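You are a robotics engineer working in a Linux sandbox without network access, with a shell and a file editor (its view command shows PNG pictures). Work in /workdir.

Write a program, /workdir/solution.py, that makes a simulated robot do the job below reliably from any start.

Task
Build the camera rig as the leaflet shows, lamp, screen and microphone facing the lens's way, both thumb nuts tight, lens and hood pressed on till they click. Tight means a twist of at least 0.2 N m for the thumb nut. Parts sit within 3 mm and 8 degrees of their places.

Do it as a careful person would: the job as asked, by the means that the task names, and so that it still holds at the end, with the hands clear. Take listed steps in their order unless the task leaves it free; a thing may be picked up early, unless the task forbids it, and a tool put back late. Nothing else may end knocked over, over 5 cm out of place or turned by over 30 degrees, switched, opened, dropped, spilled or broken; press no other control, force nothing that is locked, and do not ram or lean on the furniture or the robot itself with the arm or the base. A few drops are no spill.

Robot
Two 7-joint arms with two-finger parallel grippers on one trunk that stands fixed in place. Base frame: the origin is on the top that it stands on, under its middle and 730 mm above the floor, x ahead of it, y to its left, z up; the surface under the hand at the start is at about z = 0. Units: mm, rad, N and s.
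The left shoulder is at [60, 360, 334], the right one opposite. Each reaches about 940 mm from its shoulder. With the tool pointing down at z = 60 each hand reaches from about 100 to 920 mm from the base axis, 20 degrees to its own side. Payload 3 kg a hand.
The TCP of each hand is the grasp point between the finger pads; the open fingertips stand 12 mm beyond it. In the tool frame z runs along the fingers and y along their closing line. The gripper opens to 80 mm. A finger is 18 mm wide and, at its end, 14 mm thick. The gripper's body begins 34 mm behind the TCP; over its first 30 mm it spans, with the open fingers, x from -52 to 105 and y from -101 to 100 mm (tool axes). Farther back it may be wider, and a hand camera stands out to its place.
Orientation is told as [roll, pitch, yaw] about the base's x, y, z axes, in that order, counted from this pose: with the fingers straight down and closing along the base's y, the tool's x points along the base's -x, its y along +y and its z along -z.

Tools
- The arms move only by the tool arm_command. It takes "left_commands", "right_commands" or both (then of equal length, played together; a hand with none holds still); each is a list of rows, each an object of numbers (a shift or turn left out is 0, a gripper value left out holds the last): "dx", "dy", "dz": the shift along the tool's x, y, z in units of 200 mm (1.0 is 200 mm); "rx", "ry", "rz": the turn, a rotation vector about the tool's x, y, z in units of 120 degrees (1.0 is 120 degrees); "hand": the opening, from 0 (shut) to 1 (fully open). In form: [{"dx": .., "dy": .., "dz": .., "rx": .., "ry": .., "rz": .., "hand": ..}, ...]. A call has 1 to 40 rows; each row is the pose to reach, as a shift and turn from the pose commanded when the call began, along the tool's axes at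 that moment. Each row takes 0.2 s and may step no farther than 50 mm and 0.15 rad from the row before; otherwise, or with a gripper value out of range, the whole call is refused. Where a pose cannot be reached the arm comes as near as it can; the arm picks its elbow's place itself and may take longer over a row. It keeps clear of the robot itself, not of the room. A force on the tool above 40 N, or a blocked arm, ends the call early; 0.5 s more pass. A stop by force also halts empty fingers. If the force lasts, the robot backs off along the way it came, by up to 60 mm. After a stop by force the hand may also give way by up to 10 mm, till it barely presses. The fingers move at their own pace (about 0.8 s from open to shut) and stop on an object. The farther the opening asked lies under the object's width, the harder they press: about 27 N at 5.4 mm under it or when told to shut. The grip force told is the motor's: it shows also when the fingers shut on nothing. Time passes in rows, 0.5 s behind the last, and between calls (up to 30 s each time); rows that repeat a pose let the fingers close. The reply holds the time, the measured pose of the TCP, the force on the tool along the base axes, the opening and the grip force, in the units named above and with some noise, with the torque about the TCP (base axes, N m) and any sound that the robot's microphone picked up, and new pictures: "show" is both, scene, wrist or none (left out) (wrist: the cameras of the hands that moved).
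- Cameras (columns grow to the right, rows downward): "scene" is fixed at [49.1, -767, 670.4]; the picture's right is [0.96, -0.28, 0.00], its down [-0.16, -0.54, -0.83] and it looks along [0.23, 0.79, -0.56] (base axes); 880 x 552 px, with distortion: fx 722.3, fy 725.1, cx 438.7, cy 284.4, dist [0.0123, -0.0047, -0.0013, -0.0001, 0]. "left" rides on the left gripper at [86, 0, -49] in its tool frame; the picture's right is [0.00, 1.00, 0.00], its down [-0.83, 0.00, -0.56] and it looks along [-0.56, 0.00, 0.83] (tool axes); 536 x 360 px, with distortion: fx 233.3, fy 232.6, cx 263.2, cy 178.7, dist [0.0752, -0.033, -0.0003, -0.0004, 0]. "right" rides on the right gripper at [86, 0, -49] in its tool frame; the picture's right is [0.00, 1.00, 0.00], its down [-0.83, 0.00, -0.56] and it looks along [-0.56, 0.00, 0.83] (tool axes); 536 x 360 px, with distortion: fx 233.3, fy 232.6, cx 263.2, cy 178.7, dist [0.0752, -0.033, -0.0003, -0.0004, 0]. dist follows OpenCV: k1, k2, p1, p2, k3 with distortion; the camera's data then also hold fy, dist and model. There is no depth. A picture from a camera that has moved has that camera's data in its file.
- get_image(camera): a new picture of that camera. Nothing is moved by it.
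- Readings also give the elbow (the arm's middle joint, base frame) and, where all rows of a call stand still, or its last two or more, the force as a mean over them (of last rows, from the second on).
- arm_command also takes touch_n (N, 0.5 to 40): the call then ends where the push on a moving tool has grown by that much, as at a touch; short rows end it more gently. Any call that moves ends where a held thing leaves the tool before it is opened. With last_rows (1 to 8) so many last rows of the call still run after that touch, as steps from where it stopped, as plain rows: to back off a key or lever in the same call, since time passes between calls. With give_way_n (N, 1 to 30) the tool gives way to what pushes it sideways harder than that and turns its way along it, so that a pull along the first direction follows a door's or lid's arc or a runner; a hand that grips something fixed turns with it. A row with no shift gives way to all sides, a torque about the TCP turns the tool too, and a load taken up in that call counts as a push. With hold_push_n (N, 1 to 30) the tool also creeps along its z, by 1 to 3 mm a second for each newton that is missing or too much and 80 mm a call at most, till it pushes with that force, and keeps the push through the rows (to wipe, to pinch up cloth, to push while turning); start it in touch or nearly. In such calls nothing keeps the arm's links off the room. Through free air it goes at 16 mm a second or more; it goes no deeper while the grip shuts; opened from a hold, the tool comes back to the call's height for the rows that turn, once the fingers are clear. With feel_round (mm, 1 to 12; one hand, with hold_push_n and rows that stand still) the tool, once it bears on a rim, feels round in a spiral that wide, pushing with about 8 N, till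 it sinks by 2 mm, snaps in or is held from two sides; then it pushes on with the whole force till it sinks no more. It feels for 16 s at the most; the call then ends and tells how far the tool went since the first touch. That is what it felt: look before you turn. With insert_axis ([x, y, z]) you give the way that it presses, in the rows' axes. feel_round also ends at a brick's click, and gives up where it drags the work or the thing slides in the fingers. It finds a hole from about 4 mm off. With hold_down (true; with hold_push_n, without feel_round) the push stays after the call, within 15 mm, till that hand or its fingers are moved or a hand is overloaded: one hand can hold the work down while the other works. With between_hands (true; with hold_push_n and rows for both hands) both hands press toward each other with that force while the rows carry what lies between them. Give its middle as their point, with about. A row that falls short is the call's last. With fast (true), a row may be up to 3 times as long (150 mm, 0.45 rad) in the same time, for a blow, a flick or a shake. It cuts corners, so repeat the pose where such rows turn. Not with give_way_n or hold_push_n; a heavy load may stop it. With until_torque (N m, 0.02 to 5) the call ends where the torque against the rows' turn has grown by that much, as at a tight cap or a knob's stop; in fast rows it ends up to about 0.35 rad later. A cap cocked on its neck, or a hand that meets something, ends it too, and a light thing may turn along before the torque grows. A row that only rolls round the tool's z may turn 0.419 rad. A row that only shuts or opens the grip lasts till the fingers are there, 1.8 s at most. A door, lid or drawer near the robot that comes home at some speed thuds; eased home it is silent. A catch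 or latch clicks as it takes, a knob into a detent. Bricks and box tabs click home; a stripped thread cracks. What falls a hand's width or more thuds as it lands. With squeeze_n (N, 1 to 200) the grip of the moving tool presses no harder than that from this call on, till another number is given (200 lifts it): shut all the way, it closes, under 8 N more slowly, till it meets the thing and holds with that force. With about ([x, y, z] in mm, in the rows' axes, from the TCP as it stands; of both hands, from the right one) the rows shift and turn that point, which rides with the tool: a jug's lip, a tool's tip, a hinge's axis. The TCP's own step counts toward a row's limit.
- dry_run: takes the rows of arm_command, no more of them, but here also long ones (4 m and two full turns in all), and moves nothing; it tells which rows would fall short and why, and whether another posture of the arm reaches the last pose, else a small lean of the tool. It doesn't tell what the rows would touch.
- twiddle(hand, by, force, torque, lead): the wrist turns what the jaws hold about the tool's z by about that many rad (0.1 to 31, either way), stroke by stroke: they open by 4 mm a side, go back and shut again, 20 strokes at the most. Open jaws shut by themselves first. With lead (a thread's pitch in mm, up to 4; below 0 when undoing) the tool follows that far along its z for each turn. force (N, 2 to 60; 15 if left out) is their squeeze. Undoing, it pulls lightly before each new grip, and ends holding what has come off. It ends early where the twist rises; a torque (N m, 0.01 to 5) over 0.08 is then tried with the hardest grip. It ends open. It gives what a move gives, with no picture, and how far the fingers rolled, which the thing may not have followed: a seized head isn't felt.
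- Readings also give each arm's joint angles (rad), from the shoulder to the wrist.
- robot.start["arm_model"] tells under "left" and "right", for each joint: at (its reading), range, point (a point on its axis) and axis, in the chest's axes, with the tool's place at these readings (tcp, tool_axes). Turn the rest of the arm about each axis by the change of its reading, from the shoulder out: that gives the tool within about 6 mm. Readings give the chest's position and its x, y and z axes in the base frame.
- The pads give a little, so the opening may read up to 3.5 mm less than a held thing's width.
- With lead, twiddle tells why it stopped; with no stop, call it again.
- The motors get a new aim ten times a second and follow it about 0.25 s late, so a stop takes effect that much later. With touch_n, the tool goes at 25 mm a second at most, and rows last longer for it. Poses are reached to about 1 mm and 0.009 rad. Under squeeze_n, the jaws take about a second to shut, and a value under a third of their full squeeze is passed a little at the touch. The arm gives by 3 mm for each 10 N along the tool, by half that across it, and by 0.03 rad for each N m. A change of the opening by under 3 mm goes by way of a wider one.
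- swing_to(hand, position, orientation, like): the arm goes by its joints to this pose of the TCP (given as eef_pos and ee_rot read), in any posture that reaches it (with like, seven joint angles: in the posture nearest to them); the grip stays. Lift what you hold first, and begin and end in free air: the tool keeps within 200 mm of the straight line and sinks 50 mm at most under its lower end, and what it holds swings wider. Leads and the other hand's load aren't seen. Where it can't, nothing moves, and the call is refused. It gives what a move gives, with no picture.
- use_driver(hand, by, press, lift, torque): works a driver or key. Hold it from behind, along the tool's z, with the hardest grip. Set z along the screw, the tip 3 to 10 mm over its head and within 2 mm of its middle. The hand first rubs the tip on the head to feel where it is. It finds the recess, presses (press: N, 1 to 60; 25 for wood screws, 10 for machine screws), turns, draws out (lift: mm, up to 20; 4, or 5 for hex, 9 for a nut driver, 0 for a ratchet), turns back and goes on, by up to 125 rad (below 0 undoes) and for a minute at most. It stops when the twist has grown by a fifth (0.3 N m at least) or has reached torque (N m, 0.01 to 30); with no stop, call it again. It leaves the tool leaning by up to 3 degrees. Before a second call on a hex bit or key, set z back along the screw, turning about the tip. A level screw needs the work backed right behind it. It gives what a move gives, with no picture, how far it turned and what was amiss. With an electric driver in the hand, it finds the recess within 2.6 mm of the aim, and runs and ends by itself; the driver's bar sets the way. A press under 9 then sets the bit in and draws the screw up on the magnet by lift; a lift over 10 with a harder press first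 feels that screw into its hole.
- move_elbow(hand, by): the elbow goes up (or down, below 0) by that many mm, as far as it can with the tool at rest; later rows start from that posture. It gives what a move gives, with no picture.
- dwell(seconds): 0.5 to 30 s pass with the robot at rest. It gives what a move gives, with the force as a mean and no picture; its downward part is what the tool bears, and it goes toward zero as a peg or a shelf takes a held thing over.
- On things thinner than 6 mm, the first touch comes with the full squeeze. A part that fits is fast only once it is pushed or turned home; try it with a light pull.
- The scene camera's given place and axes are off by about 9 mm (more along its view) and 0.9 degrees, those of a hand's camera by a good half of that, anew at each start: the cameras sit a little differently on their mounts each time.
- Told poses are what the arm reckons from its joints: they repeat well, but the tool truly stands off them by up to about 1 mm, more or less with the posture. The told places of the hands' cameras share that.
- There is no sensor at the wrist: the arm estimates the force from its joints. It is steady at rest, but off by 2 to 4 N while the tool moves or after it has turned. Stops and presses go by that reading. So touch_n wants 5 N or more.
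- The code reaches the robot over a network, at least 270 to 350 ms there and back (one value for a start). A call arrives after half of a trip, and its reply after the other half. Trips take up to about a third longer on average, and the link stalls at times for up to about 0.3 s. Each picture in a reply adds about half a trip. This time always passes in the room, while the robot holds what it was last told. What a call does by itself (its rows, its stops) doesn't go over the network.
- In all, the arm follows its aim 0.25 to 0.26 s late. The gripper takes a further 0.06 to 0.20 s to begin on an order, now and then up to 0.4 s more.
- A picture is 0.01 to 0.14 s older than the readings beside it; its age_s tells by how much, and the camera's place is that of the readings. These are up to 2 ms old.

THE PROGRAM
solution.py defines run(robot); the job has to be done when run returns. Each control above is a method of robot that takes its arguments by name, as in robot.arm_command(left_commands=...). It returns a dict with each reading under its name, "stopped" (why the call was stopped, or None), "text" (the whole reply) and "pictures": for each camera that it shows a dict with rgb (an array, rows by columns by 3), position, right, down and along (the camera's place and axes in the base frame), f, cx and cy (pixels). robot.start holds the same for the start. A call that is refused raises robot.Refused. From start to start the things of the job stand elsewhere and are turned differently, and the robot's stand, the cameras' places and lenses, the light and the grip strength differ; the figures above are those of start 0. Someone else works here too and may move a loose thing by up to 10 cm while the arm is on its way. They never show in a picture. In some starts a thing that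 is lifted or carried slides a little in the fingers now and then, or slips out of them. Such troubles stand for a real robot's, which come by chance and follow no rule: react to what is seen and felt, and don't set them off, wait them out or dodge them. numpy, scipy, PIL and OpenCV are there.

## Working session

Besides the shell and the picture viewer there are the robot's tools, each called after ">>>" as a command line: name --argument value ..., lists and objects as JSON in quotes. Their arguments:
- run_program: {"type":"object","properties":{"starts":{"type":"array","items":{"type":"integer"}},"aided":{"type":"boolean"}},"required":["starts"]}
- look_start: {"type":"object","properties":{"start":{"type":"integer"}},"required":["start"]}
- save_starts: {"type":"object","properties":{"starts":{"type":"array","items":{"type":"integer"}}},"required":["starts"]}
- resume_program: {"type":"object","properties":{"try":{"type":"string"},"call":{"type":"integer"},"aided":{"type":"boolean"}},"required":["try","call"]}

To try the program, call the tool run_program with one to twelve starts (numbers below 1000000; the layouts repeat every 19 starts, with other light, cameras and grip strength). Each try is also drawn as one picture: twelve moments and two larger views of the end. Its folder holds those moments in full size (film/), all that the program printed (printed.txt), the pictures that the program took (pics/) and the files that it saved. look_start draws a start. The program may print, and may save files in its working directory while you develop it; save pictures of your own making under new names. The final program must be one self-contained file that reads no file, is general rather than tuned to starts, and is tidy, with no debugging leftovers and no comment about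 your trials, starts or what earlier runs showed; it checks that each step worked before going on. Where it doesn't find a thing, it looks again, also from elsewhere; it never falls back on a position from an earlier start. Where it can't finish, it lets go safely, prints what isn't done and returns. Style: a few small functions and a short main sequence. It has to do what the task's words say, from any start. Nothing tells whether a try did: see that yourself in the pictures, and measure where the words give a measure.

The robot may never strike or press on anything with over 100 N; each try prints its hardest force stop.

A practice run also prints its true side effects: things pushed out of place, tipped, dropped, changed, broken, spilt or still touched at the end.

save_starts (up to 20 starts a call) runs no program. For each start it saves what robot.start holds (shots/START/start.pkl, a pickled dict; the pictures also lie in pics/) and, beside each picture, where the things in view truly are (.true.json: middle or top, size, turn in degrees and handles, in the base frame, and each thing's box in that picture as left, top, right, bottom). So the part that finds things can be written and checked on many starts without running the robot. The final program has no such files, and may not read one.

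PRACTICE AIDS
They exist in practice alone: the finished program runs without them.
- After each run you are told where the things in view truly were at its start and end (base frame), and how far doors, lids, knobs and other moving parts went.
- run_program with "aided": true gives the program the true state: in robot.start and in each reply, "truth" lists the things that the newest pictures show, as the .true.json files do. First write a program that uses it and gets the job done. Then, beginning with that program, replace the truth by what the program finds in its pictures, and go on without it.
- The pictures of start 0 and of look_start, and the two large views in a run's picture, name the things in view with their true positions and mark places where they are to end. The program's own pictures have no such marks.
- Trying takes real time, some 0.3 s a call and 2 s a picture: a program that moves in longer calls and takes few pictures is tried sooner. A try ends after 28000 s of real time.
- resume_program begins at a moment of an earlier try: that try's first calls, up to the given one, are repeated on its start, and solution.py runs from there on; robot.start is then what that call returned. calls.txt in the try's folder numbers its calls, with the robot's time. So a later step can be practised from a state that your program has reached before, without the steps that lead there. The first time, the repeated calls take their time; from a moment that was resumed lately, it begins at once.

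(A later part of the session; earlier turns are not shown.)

```bash
cd /workdir; wc -l dev/[a-m]_*.py; ls runs | tail -20
```

```text
    81 dev/a_geometry.py
   133 dev/b_shapes.py
   105 dev/c_arm.py
   200 dev/d_motion.py
   303 dev/e_vision.py
    57 dev/f_parts.py
    72 dev/g_survey.py
   167 dev/h_find.py
   158 dev/i_bench.py
   200 dev/j_plan.py
   310 dev/k_hands.py
   181 dev/l_steps.py
    86 dev/m_main.py
  2053 total
013_start10
014_start10
015_start10
016_start0
016_start1
016_start10
016_start14
016_start3
016_start9
017_start10
018_start10
019_start15
020_start19
020_start20
020_start21
020_start22
020_start24
020_start28
020_start30
020_start33
```

```bash
cd /workdir; cat dev/a_*.py dev/b_*.py dev/c_*.py
```

```text
import copy
import itertools

from harness import log, snapshot, save, begin  # dev
import cv2
import numpy as np
from scipy import ndimage
from scipy.optimize import least_squares
from scipy.spatial import cKDTree
from scipy.spatial.transform import Rotation

# ---------------------------------------------------------------- poses (4 x 4, mm)

X, Y, Z = np.eye(3)
RNG = np.random.default_rng(0)


class Trouble(Exception):
    """Something went wrong; another try may do better."""


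class Stuck(Trouble):
    """No way to go on is seen."""


def frame(p=(0, 0, 0), R=np.eye(3)):
    T = np.eye(4)
    T[:3, :3], T[:3, 3] = R, p
    return T


def shift(x=0.0, y=0.0, z=0.0):
    return frame((x, y, z))


def turn(axis, degrees):
    return frame(R=Rotation.from_rotvec(np.radians(degrees) * axis).as_matrix())


def nudge(v):
    """Pose from a shift (mm) and a rotation vector (degrees)."""
    return frame(v[:3], Rotation.from_rotvec(np.radians(v[3:])).as_matrix())


def inv(T):
    return np.linalg.inv(T)


def apply(T, points):
    return points @ np.swapaxes(T[..., :3, :3], -1, -2) + (T[:3, 3] if T.ndim == 2 else T[..., None, :3, 3])


def moved(T, offset):
    T = T.copy()
    T[..., :3, 3] += offset
    return T


def unit(v):
    return v / np.maximum(np.linalg.norm(v, axis=-1, keepdims=True), 1e-9)


def gap(A, B):
    """Shift (mm) and rotation vector (degrees) from A to B in A's axes."""
    D = inv(A) @ B
    return np.r_[D[:3, 3], np.degrees(Rotation.from_matrix(D[:3, :3]).as_rotvec())]


def heading(T):
    return np.degrees(np.arctan2(T[1, 0], T[0, 0]))


def span(lo, hi, step):
    return np.linspace(lo, hi, int(np.ceil(abs(hi - lo) / step)) + 1)


def grid(*axes):
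    return np.stack(np.meshgrid(*axes, indexing='ij'), -1).reshape(-1, len(axes))


TOOL_DOWN = turn(Y, 180)
from a_geometry import *
# ---------------------------------------------------------------- shapes made of blocks and cylinders

# Colours as seen beside the grey table, which counts as (1, 1, 1).
PALETTE = dict(table=(.92, .92, .92), black=(.35, .35, .37), hole=(.15, .15, .16), slate=(.47, .48, .52), steel=(1.25, 1.25, 1.28),
               white=(1.38, 1.37, 1.35), beige=(1.25, 1.19, 1.05), wood=(1.0, .82, .61), gold=(1.2, 1.0, .5), amber=(1.45, .88, .32),
               red=(.98, .36, .32), brown=(.67, .5, .43), green=(.45, .84, .58), blue=(.43, .6, .96), screen=(.44, .5, .63),
               glass=(.07, .09, .2), leds=(1.3, 1.2, 1.0), vents=(.8, .8, .82), open=(.6, .6, .6))
COLOURS = np.array(list(PALETTE.values()), np.float32)
UNSURE = [list(PALETTE).index(name) for name in ('steel', 'open')]
EDGE_STEP = 2.0


class Solid:
    """A block (narrower at the top by taper) or an upright cylinder, with softened edges."""

    def __init__(self, place, half, colour, soft, taper=0.0, is_round=False):
        self.place, self.half, self.soft, self.taper, self.is_round = place, np.array(half, float), soft, taper, is_round
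        self.colour = list(PALETTE).index(colour)
        slope = taper / (2 * half[2])
        self.normals = unit(np.array([X + slope * Z, -X + slope * Z, Y + slope * Z, -Y + slope * Z, Z, -Z]))
        self.depths = (self.normals * (np.array([X, -X, Y, -Y, Z, -Z]) * self.corner(np.array([1, 1, 0])) + [0, 0, 1] * np.array([[0]] * 4 + [[1], [-1]]) * half[2])).sum(1)
        rim = self.ring(half[0], 8) if is_round else grid((-1, 1), (-1, 1), (0,))
        self.hull = apply(place, self.corner(np.vstack([rim + Z, rim - Z])))

    def placed(self, pose):
        other = copy.copy(self)
        other.place, other.hull = pose @ self.place, apply(pose, self.hull)
        return other

    def corner(self, signs):
        """Points given by shares (-1 to 1) of the half sizes."""
        return signs * (self.half - self.taper * (signs[..., 2:] + 1) / 2 * [1, 1, 0])

    def ring(self, radius, step):
        angle = np.linspace(0, 2 * np.pi, max(12, int(2 * np.pi * radius / step)), endpoint=False)
        return np.c_[np.cos(angle), np.sin(angle), 0 * angle]

    def edges(self):
        """Rows of: centre of the softened edge, tangent, the two face normals, radius, side (of a cylinder's outline)."""
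        rows = []

        def add(points, tangent, a, b, radius, side=0):
            one = np.ones((len(points), 1))
            core = points - (not side) * radius * (a + b) / (1 + (one * a * b).sum(1, keepdims=True))
            R = self.place[:3, :3].T
            rows.append(np.c_[apply(self.place, core), one * tangent @ R, one * a @ R, one * b @ R, one * radius, one * side])

        def shares(length):
            count = int(max(length - 2 * self.soft - 1, 0) / EDGE_STEP + 0.5)
            return ((np.arange(count) + 0.5) / max(count, 1) * 2 - 1)[:, None] * (1 - (2 * self.soft + 1) / length)

        if self.is_round:
            out = self.ring(self.half[0], EDGE_STEP)
            for sign in (1, -1):
                add(out * self.half[0] + sign * self.half[2] * Z, np.cross(Z, out), out, sign * Z, self.soft)
                add(shares(2 * self.half[2]) * self.half[2] * Z, Z, X, Y, self.half[0], sign)
        else:
            faces = np.array([X, -X, Y, -Y, Z, -Z])
            for i, j in itertools.combinations(range(6), 2):
                along = np.abs(np.cross(faces[i], faces[j]))
                if along.any():
                    points = self.corner(faces[i] + faces[j] + shares(2 * self.half @ along) * along)
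                    add(points, unit(np.cross(self.normals[i], self.normals[j])), self.normals[i], self.normals[j], self.soft)
        return np.vstack(rows)

    def skin(self, step):
        """Rows of: surface point, normal, colour."""
        if self.is_round:
            radius, _, height = self.half
            out = self.ring(radius, step)
            sheets = [(out * radius + z * Z, out) for z in span(-height, height, step)]
            sheets += [(self.ring(r, step) * r + sign * height * Z, sign * Z) for r in span(0.5, radius - 0.5, step) for sign in (1, -1)]
        else:
            sheets = [(self.corner(grid(*[span(-1, 1, step / self.half[k]) if k != i // 2 else [1 - 2 * (i % 2)] for k in range(3)])), normal)
                      for i, normal in enumerate(self.normals)]
        return np.vstack([np.c_[apply(self.place, p), np.broadcast_to(n, p.shape) @ self.place[:3, :3].T, np.full(len(p), self.colour)]
                          for p, n in sheets])

    def depth(self, points):
        """About how far the points are outside (below 0: inside)."""
        p = apply(inv(self.place), points)
        flat = (p @ self.normals.T - self.depths).max(-1)
        return np.maximum(flat, np.hypot(p[..., 0], p[..., 1]) - self.half[0]) if self.is_round else flat


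def block(x, y, z, colour, soft=0.3, taper=0.0):
    """A block from its extents, each (low, high) or a half width."""
    lo, hi = np.array([(-e, e) if np.isscalar(e) else e for e in (x, y, z)], float).T
    return Solid(shift(*(lo + hi) / 2), (hi - lo) / 2, colour, soft, taper)


def cylinder(radius, z, colour, soft=0.2, at=np.eye(4)):
    return Solid(at @ shift(z=sum(z) / 2), (radius, radius, (z[1] - z[0]) / 2), colour, soft, is_round=True)


class Shape:
    """A rigid thing: its solids, their edges and points on its surface."""

    def __init__(self, *solids, step=3.0):
        self.solids = solids
        self.edges = np.vstack([s.edges() for s in solids])
        self.main_edges = np.vstack([s.edges() for s in solids if s.half.min() > 1 or s is solids[0]])
        self.local = np.array([inv(s.place) for s in solids])
        self.normals, self.depths = np.array([s.normals for s in solids]), np.array([s.depths for s in solids])
        self.radii = np.array([s.half[0] if s.is_round else 1e4 for s in solids])
        self.colours = np.array([s.colour for s in solids])
        skin = np.vstack([s.skin(step) for s in solids])
        self.skin = skin[self.depth(skin[:, :3] + 0.05 * skin[:, 3:6]) > 0]
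        self.points = self.skin[:, :3]
        self.centre = (self.points.min(0) + self.points.max(0)) / 2
        self.radius = np.linalg.norm(self.points - self.centre, axis=1).max()

    def depth(self, points):
        return np.min([s.depth(points) for s in self.solids], 0)

    def cast(self, origin, rays):
        """Where rays (origin + t * ray) first meet the shape: t (or infinity), the colour and the normal."""
        o = self.local[:, :3, :3] @ origin + self.local[:, :3, 3]
        d = rays @ self.local[:, :3, :3].transpose(0, 2, 1)
        rate = self.normals @ d.transpose(0, 2, 1) + 1e-12
        t = (self.depths - (self.normals @ o[..., None])[..., 0])[..., None] / rate
        entries = np.where(rate < 0, t, -np.inf)
        a, b = d[..., 0] ** 2 + d[..., 1] ** 2 + 1e-12, d[..., 0] * o[:, None, 0] + d[..., 1] * o[:, None, 1]
        square = b * b - a * (o[:, 0] ** 2 + o[:, 1] ** 2 - self.radii ** 2)[:, None]
        root = np.sqrt(np.abs(square))
        wall = (-b - root) / a
        enter, leave = np.maximum(entries.max(1), wall), np.minimum(np.where(rate > 0, t, np.inf).min(1), (root - b) / a)
        enter[(square < 0) | (enter > leave) | (enter < 0)] = np.inf
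        k, n = enter.argmin(0), np.arange(len(rays))
        normal = np.where((enter[k, n] == wall[k, n])[:, None], unit((o[k] + wall[k, n, None] * d[k, n]) * [1, 1, 0]),
                          self.normals[k, entries[k, :, n].argmax(1)])
        return enter[k, n], self.colours[k], (normal[:, None] @ self.local[k, :3, :3])[:, 0]
from a_geometry import *
# ---------------------------------------------------------------- the arm's shape and kinematics


def balls(xs, ys, zs, radius):
    centres = grid(np.atleast_1d(xs), np.atleast_1d(ys), np.atleast_1d(zs))
    return np.c_[centres, np.full(len(centres), radius)]


def carried(spheres, pose):
    return np.c_[apply(pose, spheres[:, :3]), spheres[:, 3]]


HAND_BALLS = np.vstack([
    balls((-10, 10), span(-94, 94, 10), -42, 8.5), balls(0, span(-84, 84, 14), (-56, -74), 20),
    balls(0, span(-82, 82, 16), -96, 24), balls(0, 0, (-95, -110), 36), balls(0, 0, (-135, -165), 50),
    balls(0, (-50, -72, -92), -118, 14), balls(45, 45, -135, 32),
    balls(-41, (-7, 7), (-53, -63, -73), 13.5), balls(92, 0, -63, 22),
    *[balls(x, 0, -92 + 0.44 * (x - 30), 8) for x in span(30, 80, 8)]])
# A rough cover with the berth that the robot keeps between its hand and itself.
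WIDE_HAND = np.vstack([balls(0, span(-82, 82, 41), -62, 42), balls(0, (-24, 24), -6, 32), balls((-38, 92), 0, -63, 36), balls(12, 12, -135, 62)])
FINGER_BALLS = np.vstack([
    balls((-6, 0, 6), (3.5, 10.5), (8.5, 3, -3), 3.7), balls((-5, 0, 5), 13, -10, 5),
    balls((-5, 5), 16, -17, 6.5), balls((-4, 4), 19, (-25, -32), 8)])


def hand_balls(opening):
    """Spheres (x, y, z, radius) that cover the gripper, in the tool frame."""
    finger = FINGER_BALLS + [0, opening / 2, 0, 0]
    return np.vstack([HAND_BALLS, finger, finger * [1, -1, 1, 1]])


class Chain:
    """Forward and inverse kinematics of one arm, for many postures at once."""

    def __init__(self, start, side):
        model = start['arm_model'][side]
        chest = frame(start['chest position'], np.array(start['chest axes']).T)
        self.at, self.limits = np.array(model['at']), np.array(model['range'])
        self.points = apply(chest, np.array(model['point']))
        self.axes = unit(np.array(model['axis']) @ chest[:3, :3].T)
        self.tool = chest @ frame(model['tcp'], Rotation.from_matrix(np.array(model['tool_axes']).T).as_matrix())
        self.cross = np.array([np.cross(np.eye(3), axis) for axis in self.axes])

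    def forward(self, q):
        """Tool poses, joint places and joint axes."""
        R, t, places, axes = np.eye(3)[None].repeat(len(q), 0), np.zeros((len(q), 3)), [], []
        for point, axis, K, angle in zip(self.points, self.axes, self.cross, (q - self.at).T[..., None, None]):
            places.append(R @ point + t)
            axes.append(R @ axis)
            R = R @ (np.eye(3) + np.sin(angle) * K + (1 - np.cos(angle)) * (K @ K))
            t = places[-1] - R @ point
        T = np.eye(4)[None].repeat(len(q), 0)
        T[:, :3, :3], T[:, :3, 3] = R, t
        return T @ self.tool, np.stack(places, 1), np.stack(axes, 1)

    def slack(self, q):
        return np.minimum(q - self.limits[:, 0], self.limits[:, 1] - q).min(-1)

    def solve(self, goals, q, rounds=12, relax=0.0):
        """Postures near q for the goals, and whether they reach; relax draws them off the joint limits."""
        middle, half = self.limits.mean(1), np.ptp(self.limits, axis=1) / 2
        for left in range(rounds, -1, -1):
            T, places, axes = self.forward(q)
            twist = Rotation.from_matrix(goals[..., :3, :3] @ T[:, :3, :3].transpose(0, 2, 1)).as_rotvec()
            error = np.c_[(goals[..., :3, 3] - T[:, :3, 3]) / 300, twist]
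            if not left:
                return q, np.linalg.norm(error, axis=1) < 0.003
            Jt = np.concatenate([np.cross(axes, T[:, None, :3, 3] - places) / 300, axes], 2)
            J = Jt.transpose(0, 2, 1)
            u = (q - middle) / half
            pull = -relax * (left > 3) * (u ** 7 + [0, 0, 0.4, 0, 0.1, 0, 0] * u)
            rest = error[..., None] - J @ pull[..., None]
            step = (Jt @ np.linalg.solve(J @ Jt + 1e-3 * np.eye(6), rest))[..., 0] + pull
            step /= np.maximum(1, np.abs(step).max(1) / 0.5)[:, None]
            q = np.clip(q + step, self.limits[:, 0] + 0.03, self.limits[:, 1] - 0.03)

    def seeds(self, goals):
        """Elbow-up postures that face the goals: three elbow leans and two wrist turns for each."""
        out = goals[:, :3, 3] - 150 * goals[:, :3, 2] - self.points[0]
        bearing, sign = np.arctan2(out[:, 1], out[:, 0]), self.axes[0, 2]
        yaw = np.arctan2(-goals[:, 0, 1], goals[:, 1, 1])
        roll = (sign * (bearing - yaw) + 0.785 + np.pi) % (2 * np.pi) - np.pi - 0.785
        rolls = (np.clip(roll, -3.4, 1.8), np.clip(roll - 2 * np.pi * np.sign(roll + 0.785), -3.4, 1.8))
        one = np.ones(len(goals))
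        return np.stack([np.stack([sign * bearing - lean, -0.2 * one, lean * one, 2.3 * one, 0 * one, one, r], 1)
                         for lean in (0, -0.8, 0.8) for r in rolls], 1)

    def link_balls(self, q):
        """Tool poses and spheres that cover the shoulder, upper arm, forearm and wrist."""
        T, P, A = self.forward(q)
        along = unit(P[:, 5] - P[:, 3])
        down = T[:, :3, 2]
        wrist = P[:, 6] - 107 * down
        spheres = [(P[:, 1] + s * A[:, 1], 66) for s in (-74, 0, 74)]
        spheres += [(P[:, 1] + s * (P[:, 2] - P[:, 1]), 68) for s in (0.3, 0.55, 0.8)]
        spheres += [(P[:, 3] + s * A[:, 3], 66) for s in (-55, 0, 55)]
        spheres += [(P[:, 5] - s * np.sign((along * A[:, 4]).sum(1))[:, None] * A[:, 4], 66) for s in (300, 235, 170)]
        spheres += [(P[:, 5] - s * along + t * A[:, 5], 60) for s in (0, 85) for t in (-65, 0, 65)]
        spheres += [(wrist, 56), (wrist - 40 * down, 52)]
        return T, np.stack([np.c_[c, np.full(len(q), r)] for c, r in spheres], 1)

    def trunk_balls(self):
        x, y, _ = self.points[0]
        return np.vstack([balls(x, y, (25, 70), 80), balls(x, y, (120, 160, 200), 66), balls(x, y, 260, 90), balls((x - 90, x - 45), (y - 40, y + 40), 25, 66)])
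```

```bash
cd /workdir; cat dev/d_*.py dev/f_*.py
```

```text
from c_arm import *
# ---------------------------------------------------------------- obstacles and moving

CAMERA_MOUNT = frame((86, 0, -49), Rotation.from_matrix(np.array([[0, 1, 0], [-0.8274, 0, -0.5617], [-0.5617, 0, 0.8274]]).T).as_matrix())
FAR = 30.0


class Mount:
    """Where a hand camera sits in its tool's frame."""
    local = seat = CAMERA_MOUNT


class Obstacles:
    """Surface points of things, flat bounds (normal, offset) and spheres of the robot."""

    def __init__(self, points, bounds, spheres):
        self.tree, self.bounds, self.spheres = cKDTree(points, leafsize=32, balanced_tree=False), bounds, spheres

    def room(self, centres, radii):
        """Least gap (FAR at most) between each set of spheres and the things and bounds."""
        gaps = (centres @ self.bounds[:, :3].T - self.bounds[:, 3]).min(-1) - radii
        for pick in (radii < 10, (radii >= 10) & (radii < 40), radii >= 40):
            if pick.any():
                found = self.tree.query(centres[:, pick], distance_upper_bound=radii[pick].max() + FAR)[0]
                gaps[:, pick] = np.minimum(gaps[:, pick], found - radii[pick])
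        return np.minimum(gaps.min(1), FAR)

    def hand_room(self, poses, shape):
        return self.room(apply(poses, shape[:, :3]), shape[:, 3])

    def arm_room(self, chain, q, shape):
        """Least gap of hand and links, with some extra berth for the links and round the robot."""
        T, links = chain.link_balls(q)
        gaps = np.minimum(self.hand_room(T, shape), self.room(links[:, 3:, :3], links[0, 3:, 3]) - 12)
        rough = np.concatenate([links, np.c_[apply(T, WIDE_HAND[:, :3]), np.tile(WIDE_HAND[:, 3:], (len(q), 1, 1))]], 1)
        for own, others, berth in ((rough[:, 3:], self.spheres[None], 22), (rough[:, 12:], chain.trunk_balls()[None], 8), (rough[:, 12:], links[:, :4], -20)):
            apart = np.linalg.norm(own[:, :, None, :3] - others[:, None, :, :3], axis=-1) - own[:, :, None, 3] - others[:, None, :, 3]
            gaps = np.minimum(gaps, apart.min((1, 2)) - berth)
        return gaps


def between(A, B, step, degrees):
    """Poses along the straight way from A (left out) to B."""
    v = gap(A, B)
    n = int(np.ceil(max(np.linalg.norm(v[:3]) / step, np.linalg.norm(v[3:]) / degrees, 1e-6)))
    return [A @ nudge(v * i / n) for i in range(1, n + 1)]


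def find_path(chain, start, goal, clear):
    """Postures that lead from start to goal by straight joint moves, all passing clear(); None if there are none."""
    def free(a, b):
        steps = span(0, 1, 0.03 / max(np.abs(b - a).max(), 0.03))
        return all(clear(a + s[:, None] * (b - a)).all() for s in (steps[::4], steps))

    def raised(q, rise):
        up, ok = chain.solve(moved(chain.forward(q[None])[0], rise), q[None])
        return up[0] if ok[0] and free(q, up[0]) else None

    if free(start, goal):
        return [goal]
    trees = [[[start]], [[goal]]]
    for rise in ((0, 0, 60), (0, 0, 140), (-70, 0, 110), (0, 0, 240), (-120, 0, 200)):
        for near, far in (trees, trees[::-1]):
            up = raised(near[0][0], rise)
            if up is not None:
                near.append([near[0][0], up])
    ways = sorted((a + b[::-1] for a in trees[0] for b in trees[1]), key=lambda w: np.abs(np.diff(w, axis=0)).max(1).sum() + 0.5 * len(w))
    for way in ways:
        joint = 1 if len(way) == 4 or (len(way) == 3 and any(way[1] is a[-1] for a in trees[0])) else 0
        if free(way[joint], way[joint + 1]):
            return way[1:]
    for _ in range(60):
        a, b = (tree[RNG.integers(len(tree))] for tree in trees)
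        via = np.clip((a[-1] + b[-1]) / 2 + RNG.normal(0, 0.4, 7) - [0, 0.3, 0, 0, 0, 0, 0], *(chain.limits + [0.1, -0.1]).T)
        if clear(via[None])[0] and free(a[-1], via) and free(via, b[-1]):
            return (a + [via] + b[::-1])[1:]
    return None


class Arm:
    """One arm with its gripper and camera."""

    def __init__(self, robot, side):
        self.robot, self.side, self.chain = robot, side, Chain(robot.start, side)
        self.mount, self.outward = Mount(), 1 if side == 'left' else -1
        self.held, self.hold, self.grip, self.load = None, None, None, np.zeros((0, 4))
        self.way_back, self.shunned = [], []
        self.read(robot.start)
        self.aim = self.pose

    def read(self, reply):
        self.reply = reply
        value = lambda name: np.array(reply[f'{self.side}_{name}'], float)
        self.pose = frame(value('eef_pos'), Rotation.from_euler('xyz', value('ee_rot')).as_matrix()) @ TOOL_DOWN
        self.q, self.force, self.torque = value('joint angles'), value('force'), value('wrist_torque')
        self.opening = float(value('opening'))
        return reply

    def shape(self):
        return np.vstack([hand_balls(self.opening), self.load])

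    def spheres(self):
        """Coarse cover of the whole arm, for the other one to avoid."""
        T, links = self.chain.link_balls(self.q[None])
        return np.vstack([self.chain.trunk_balls(), links[0], carried(np.vstack([WIDE_HAND, self.load[::10] + [0, 0, 0, 10]]), T[0])])

    def follow(self, poses, opening=None, **options):
        """Plays the poses as rows of one call."""
        rows = []
        for T in poses:
            v = gap(self.aim, T) / [200, 200, 200, 120, 120, 120]
            rows.append(dict(zip(('dx', 'dy', 'dz', 'rx', 'ry', 'rz'), v.tolist())))
            if opening is not None:
                rows[-1]['hand'] = float(np.clip(opening / 80, 0, 1))
        reply = self.read(self.robot.arm_command(**{self.side + '_commands': rows}, **options))
        self.aim = self.pose if reply['stopped'] else poses[-1]
        return reply

    def move(self, *goals, step=30, **options):
        """Goes straight from goal to goal."""
        poses = [pose for a, b in zip((self.aim, *goals), goals) for pose in between(a, b, step, 7)]
        for i in range(0, len(poses), 36):
            reply = self.follow(poses[i:i + 36], **options)
            if reply['stopped']:
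                break
        return reply

    def reach(self, *goals, **options):
        """A move that has to get there. A touch counts when it is felt twice, since the force reading jumps as the joints start."""
        stopped = self.move(*goals, **options)['stopped']
        if stopped and 'touch_n' in options:
            stopped = self.move(goals[-1], **options)['stopped']
        if stopped or np.abs(gap(self.pose, goals[-1])).max() > 4:
            raise Trouble(f'the {self.side} hand cannot get to its place')

    def ease_to(self, goal):
        """A small correction, which stops at a touch."""
        if np.abs(gap(self.aim, goal)).max() > 30:
            raise Trouble(f'the {self.side} hand is far from its place')
        self.reach(goal, step=4, touch_n=9)

    def back_out(self):
        way, self.way_back = self.way_back, []
        if way:
            self.move(*way, step=20)

    def twiddle(self, **options):
        reply = self.read(self.robot.twiddle(hand=self.side, **options))
        self.aim = self.pose
        return reply

    def set_opening(self, opening):
        return self.follow([self.aim], opening)

    def swing(self, end):
        """Makes a straight joint move, in pieces so short that the arm has no cause to take a way of its own, as it would to keep a load level."""
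        start, shares = self.q, span(0, 1, 0.1)[:, None]
        T = self.chain.forward(start + shares * (end - start))[0]
        chord = T[0] + shares[..., None] * (T[-1] - T[0])
        tipped = np.linalg.norm(unit(chord[:, 2, :3]) - T[:, 2, :3], axis=1).max() if self.held else 0
        if tipped > 0.07 or np.linalg.norm(T - chord, axis=1)[:, 3].max() > 120 or T[:, 2, 3].min() < chord[:, 2, 3].min() - 30:
            self.swing((start + end) / 2)
            return self.swing(end)
        angles = Rotation.from_matrix((T[-1] @ TOOL_DOWN)[:3, :3]).as_euler('xyz')
        try:
            stopped = self.read(self.robot.swing_to(hand=self.side, position=T[-1, :3, 3].tolist(), orientation=angles.tolist(), like=end.tolist()))['stopped']
            self.aim = self.pose if stopped else T[-1]
        except self.robot.Refused:
            stopped = self.move(*T[1:])['stopped']
        elbows = self.chain.forward(np.array([self.q, end]))[1][:, 3]
        if stopped or np.abs(gap(self.pose, T[-1])).max() > 4 or np.linalg.norm(elbows[0] - elbows[1]) > 60:
            raise Trouble(f'the {self.side} arm does not get through')

    def postures(self, goals, obstacles, shape, margin):
        """For each goal the best clear posture and its cost (infinite where there is none)."""
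        seeds = np.concatenate([self.chain.seeds(goals), np.tile(self.q, (len(goals), 1, 1))], 1)
        q, ok = self.chain.solve(np.repeat(goals, seeds.shape[1], 0), seeds.reshape(-1, 7), 18, 0.5)
        slack, room = self.chain.slack(q), np.full(len(q), -np.inf)
        ok &= slack > 0.06
        if ok.any():
            room[ok] = obstacles.arm_room(self.chain, q[ok], shape)
        cost = 0.25 * np.abs(q - self.q).max(1) + 3 * np.maximum(0, 0.5 - slack) + 0.3 * np.abs(q[:, 2]) + np.maximum(0, 0.9 - q[:, 3])
        cost = np.where(room > margin, cost + np.maximum(0, 6 - room) / 10, np.inf).reshape(len(goals), -1)
        best = cost.argmin(1)
        return q.reshape(len(goals), -1, 7)[np.arange(len(goals)), best], cost.min(1)

    def travel(self, q, obstacles):
        """Goes to a posture on a clear way; False if there is none."""
        shape = self.shape()
        ends = np.array([self.q, q])
        tight = obstacles.arm_room(self.chain, ends, shape) - 1.5

        def clear(qs):
            apart = np.abs(qs[:, None] - ends).max(2)
            return obstacles.arm_room(self.chain, qs, shape) > np.minimum(14, (tight + 40 * apart).min(1))

        path = find_path(self.chain, self.q, q, clear)
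        for waypoint in path or ():
            self.swing(waypoint)
        return path is not None
from e_vision import *
# ---------------------------------------------------------------- the parts: origin under the middle, front towards -y

FORWARD = turn(X, 90)


def peg(x, y, z, colour, at=(0, 0)):
    sides = (at[0] - x, at[0] + x), (at[1] - y, at[1] + y)
    return block(*sides, (z[0], z[1] - 1.5), colour, 0), block(*sides, (z[1] - 1.5, z[1]), colour, 0, 1)


def disc(radius, z, colour, at=np.eye(4)):
    return cylinder(radius, (z - 0.1, z + 0.05), colour, 0, at)


def patch(x, y, z, colour):
    return block(x, y, (z - 0.1, z + 0.05), colour, 0)


SHAPES = {
    'baseplate': Shape(
        block(100, 60, (0, 14), 'slate', 1.5), *peg(17.5, 5.7, (14, 22), 'steel', (0, -25)),
        *[cylinder(4, (14, 119), 'steel', 0.8, shift(x, -25)) for x in (-76, 76)],
        *[block((-79.8, -10.2), y, (14, 26), 'black', 0) for y in ((15.2, 19.6), (52.4, 56.8))],
        *[block(x, (19.6, 52.4), (14, 26), 'black', 0) for x in ((-79.8, -75.4), (-14.6, -10.2))],
        block((46, 64), (29, 47), (14, 125), 'steel', 1), *peg(6, 4.5, (125, 137), 'steel', (55, 38))),
    'power bank': Shape(block(30, 16, (0, 40), 'beige', 1)),
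    'release plate': Shape(block(35, 20, (0, 12), 'red', 1), block(15.8, 4.8, (12, 21), 'steel', 0.5)),
    'camera': Shape(
        block(55, 23, (0, 64.3), 'black', 3), block(18, 20.7, (64.3, 78.3), 'black', 0, 4.8),
        cylinder(24.5, (23, 30), 'steel', 0, shift(z=33.2) @ FORWARD), disc(19.1, 30, 'black', shift(z=33.2) @ FORWARD),
        patch((-49.25, -30.75), 15.25, 64.3, 'hole'), patch((38.7, 41.3), 12.3, 64.3, 'hole'),
        *[patch(x, 14.7, 64.3, 'blue') for x in ((35.8, 38.3), (41.7, 44.2))]),
    'memory card': Shape(block(1.1, 12, (0, 32), 'blue', 0.2), step=2),
    'battery': Shape(block(9, 15, (0, 42), 'green', 1)),
    'side grip': Shape(cylinder(13.9, (0, 91), 'brown', 0), disc(4.25, 91, 'hole')),
    'bridge bar': Shape(block(92, 18, (0, 8), 'steel', 0.5), *[disc(4.5, 8, 'hole', shift(x)) for x in (-76, 76)],
                        *peg(6, 4.5, (8, 20), 'black', (-24, 0)), *peg(4.5, 6, (8, 20), 'blue', (34, 0))),
    'thumb nut': Shape(cylinder(13.5, (4, 14), 'gold', 0), cylinder(7.5, (0, 4), 'gold', 0), disc(4.1, 14, 'hole')),
    'lens': Shape(cylinder(18.7, (0, 7), 'steel', 0), cylinder(24, (7, 44), 'black', 0), cylinder(24.1, (38, 40.5), 'blue', 0),
                  cylinder(21, (44, 52.2), 'black', 0.5), disc(17, 52.2, 'glass')),
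    'hood': Shape(cylinder(25.3, (0, 8), 'black', 0), cylinder(26.8, (8, 22), 'black', 0), disc(23.2, 22, 'open')),
    'shock mount': Shape(block(10, 12, (0, 22), 'blue', 2), *peg(4.5, 6, (22, 34), 'black')),
    'lamp': Shape(block(28, 11, (0, 52), 'white', 1), block(22, (-11.05, -10.9), (8, 48), 'leds', 0),
                  *[block(x, (-17.3, -11), (0, 40), 'white') for x in ((-28, -23), (23, 28))]),
    'microphone': Shape(
        block(8.6, 8.8, (0, 18), 'black', 0.5), cylinder(9.5, (-35, 13), 'steel', 1, shift(z=25.5) @ FORWARD),
        cylinder(8.2, (13, 43), 'steel', 1.5, shift(z=25.5) @ FORWARD),
        *[cylinder(8.3, (y, y + 1.4), 'vents', 0, shift(z=25.5) @ FORWARD) for y in span(18, 38.8, 4.2)], step=2),
    'filter': Shape(block(25, 1.5, (0, 58), 'amber', 0.2)),
    'windscreen': Shape(cylinder(14.8, (0, 39), 'red', 9), cylinder(14.7, (0, 16), 'red', 0)),
    'monitor': Shape(block(42, 10, (0, 62), 'black', 2), block(38.5, (-10.05, -9.9), (14, 58), 'screen', 0),
                     block(26, (9.9, 10.05), (26.8, 53.2), 'vents', 0)),
}
HOLDERS = {'memory card': block(15, 20, (-5, 11), 'wood', 0.5), 'filter': block(32, 15, (-5, 12), 'wood', 0.5)}
ONE_WAY = ('baseplate', 'camera', 'bridge bar', 'lamp', 'microphone', 'monitor')
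LOOKALIKES = {'shock mount': (0, 90), **dict.fromkeys(ONE_WAY, (0, 180))}
```

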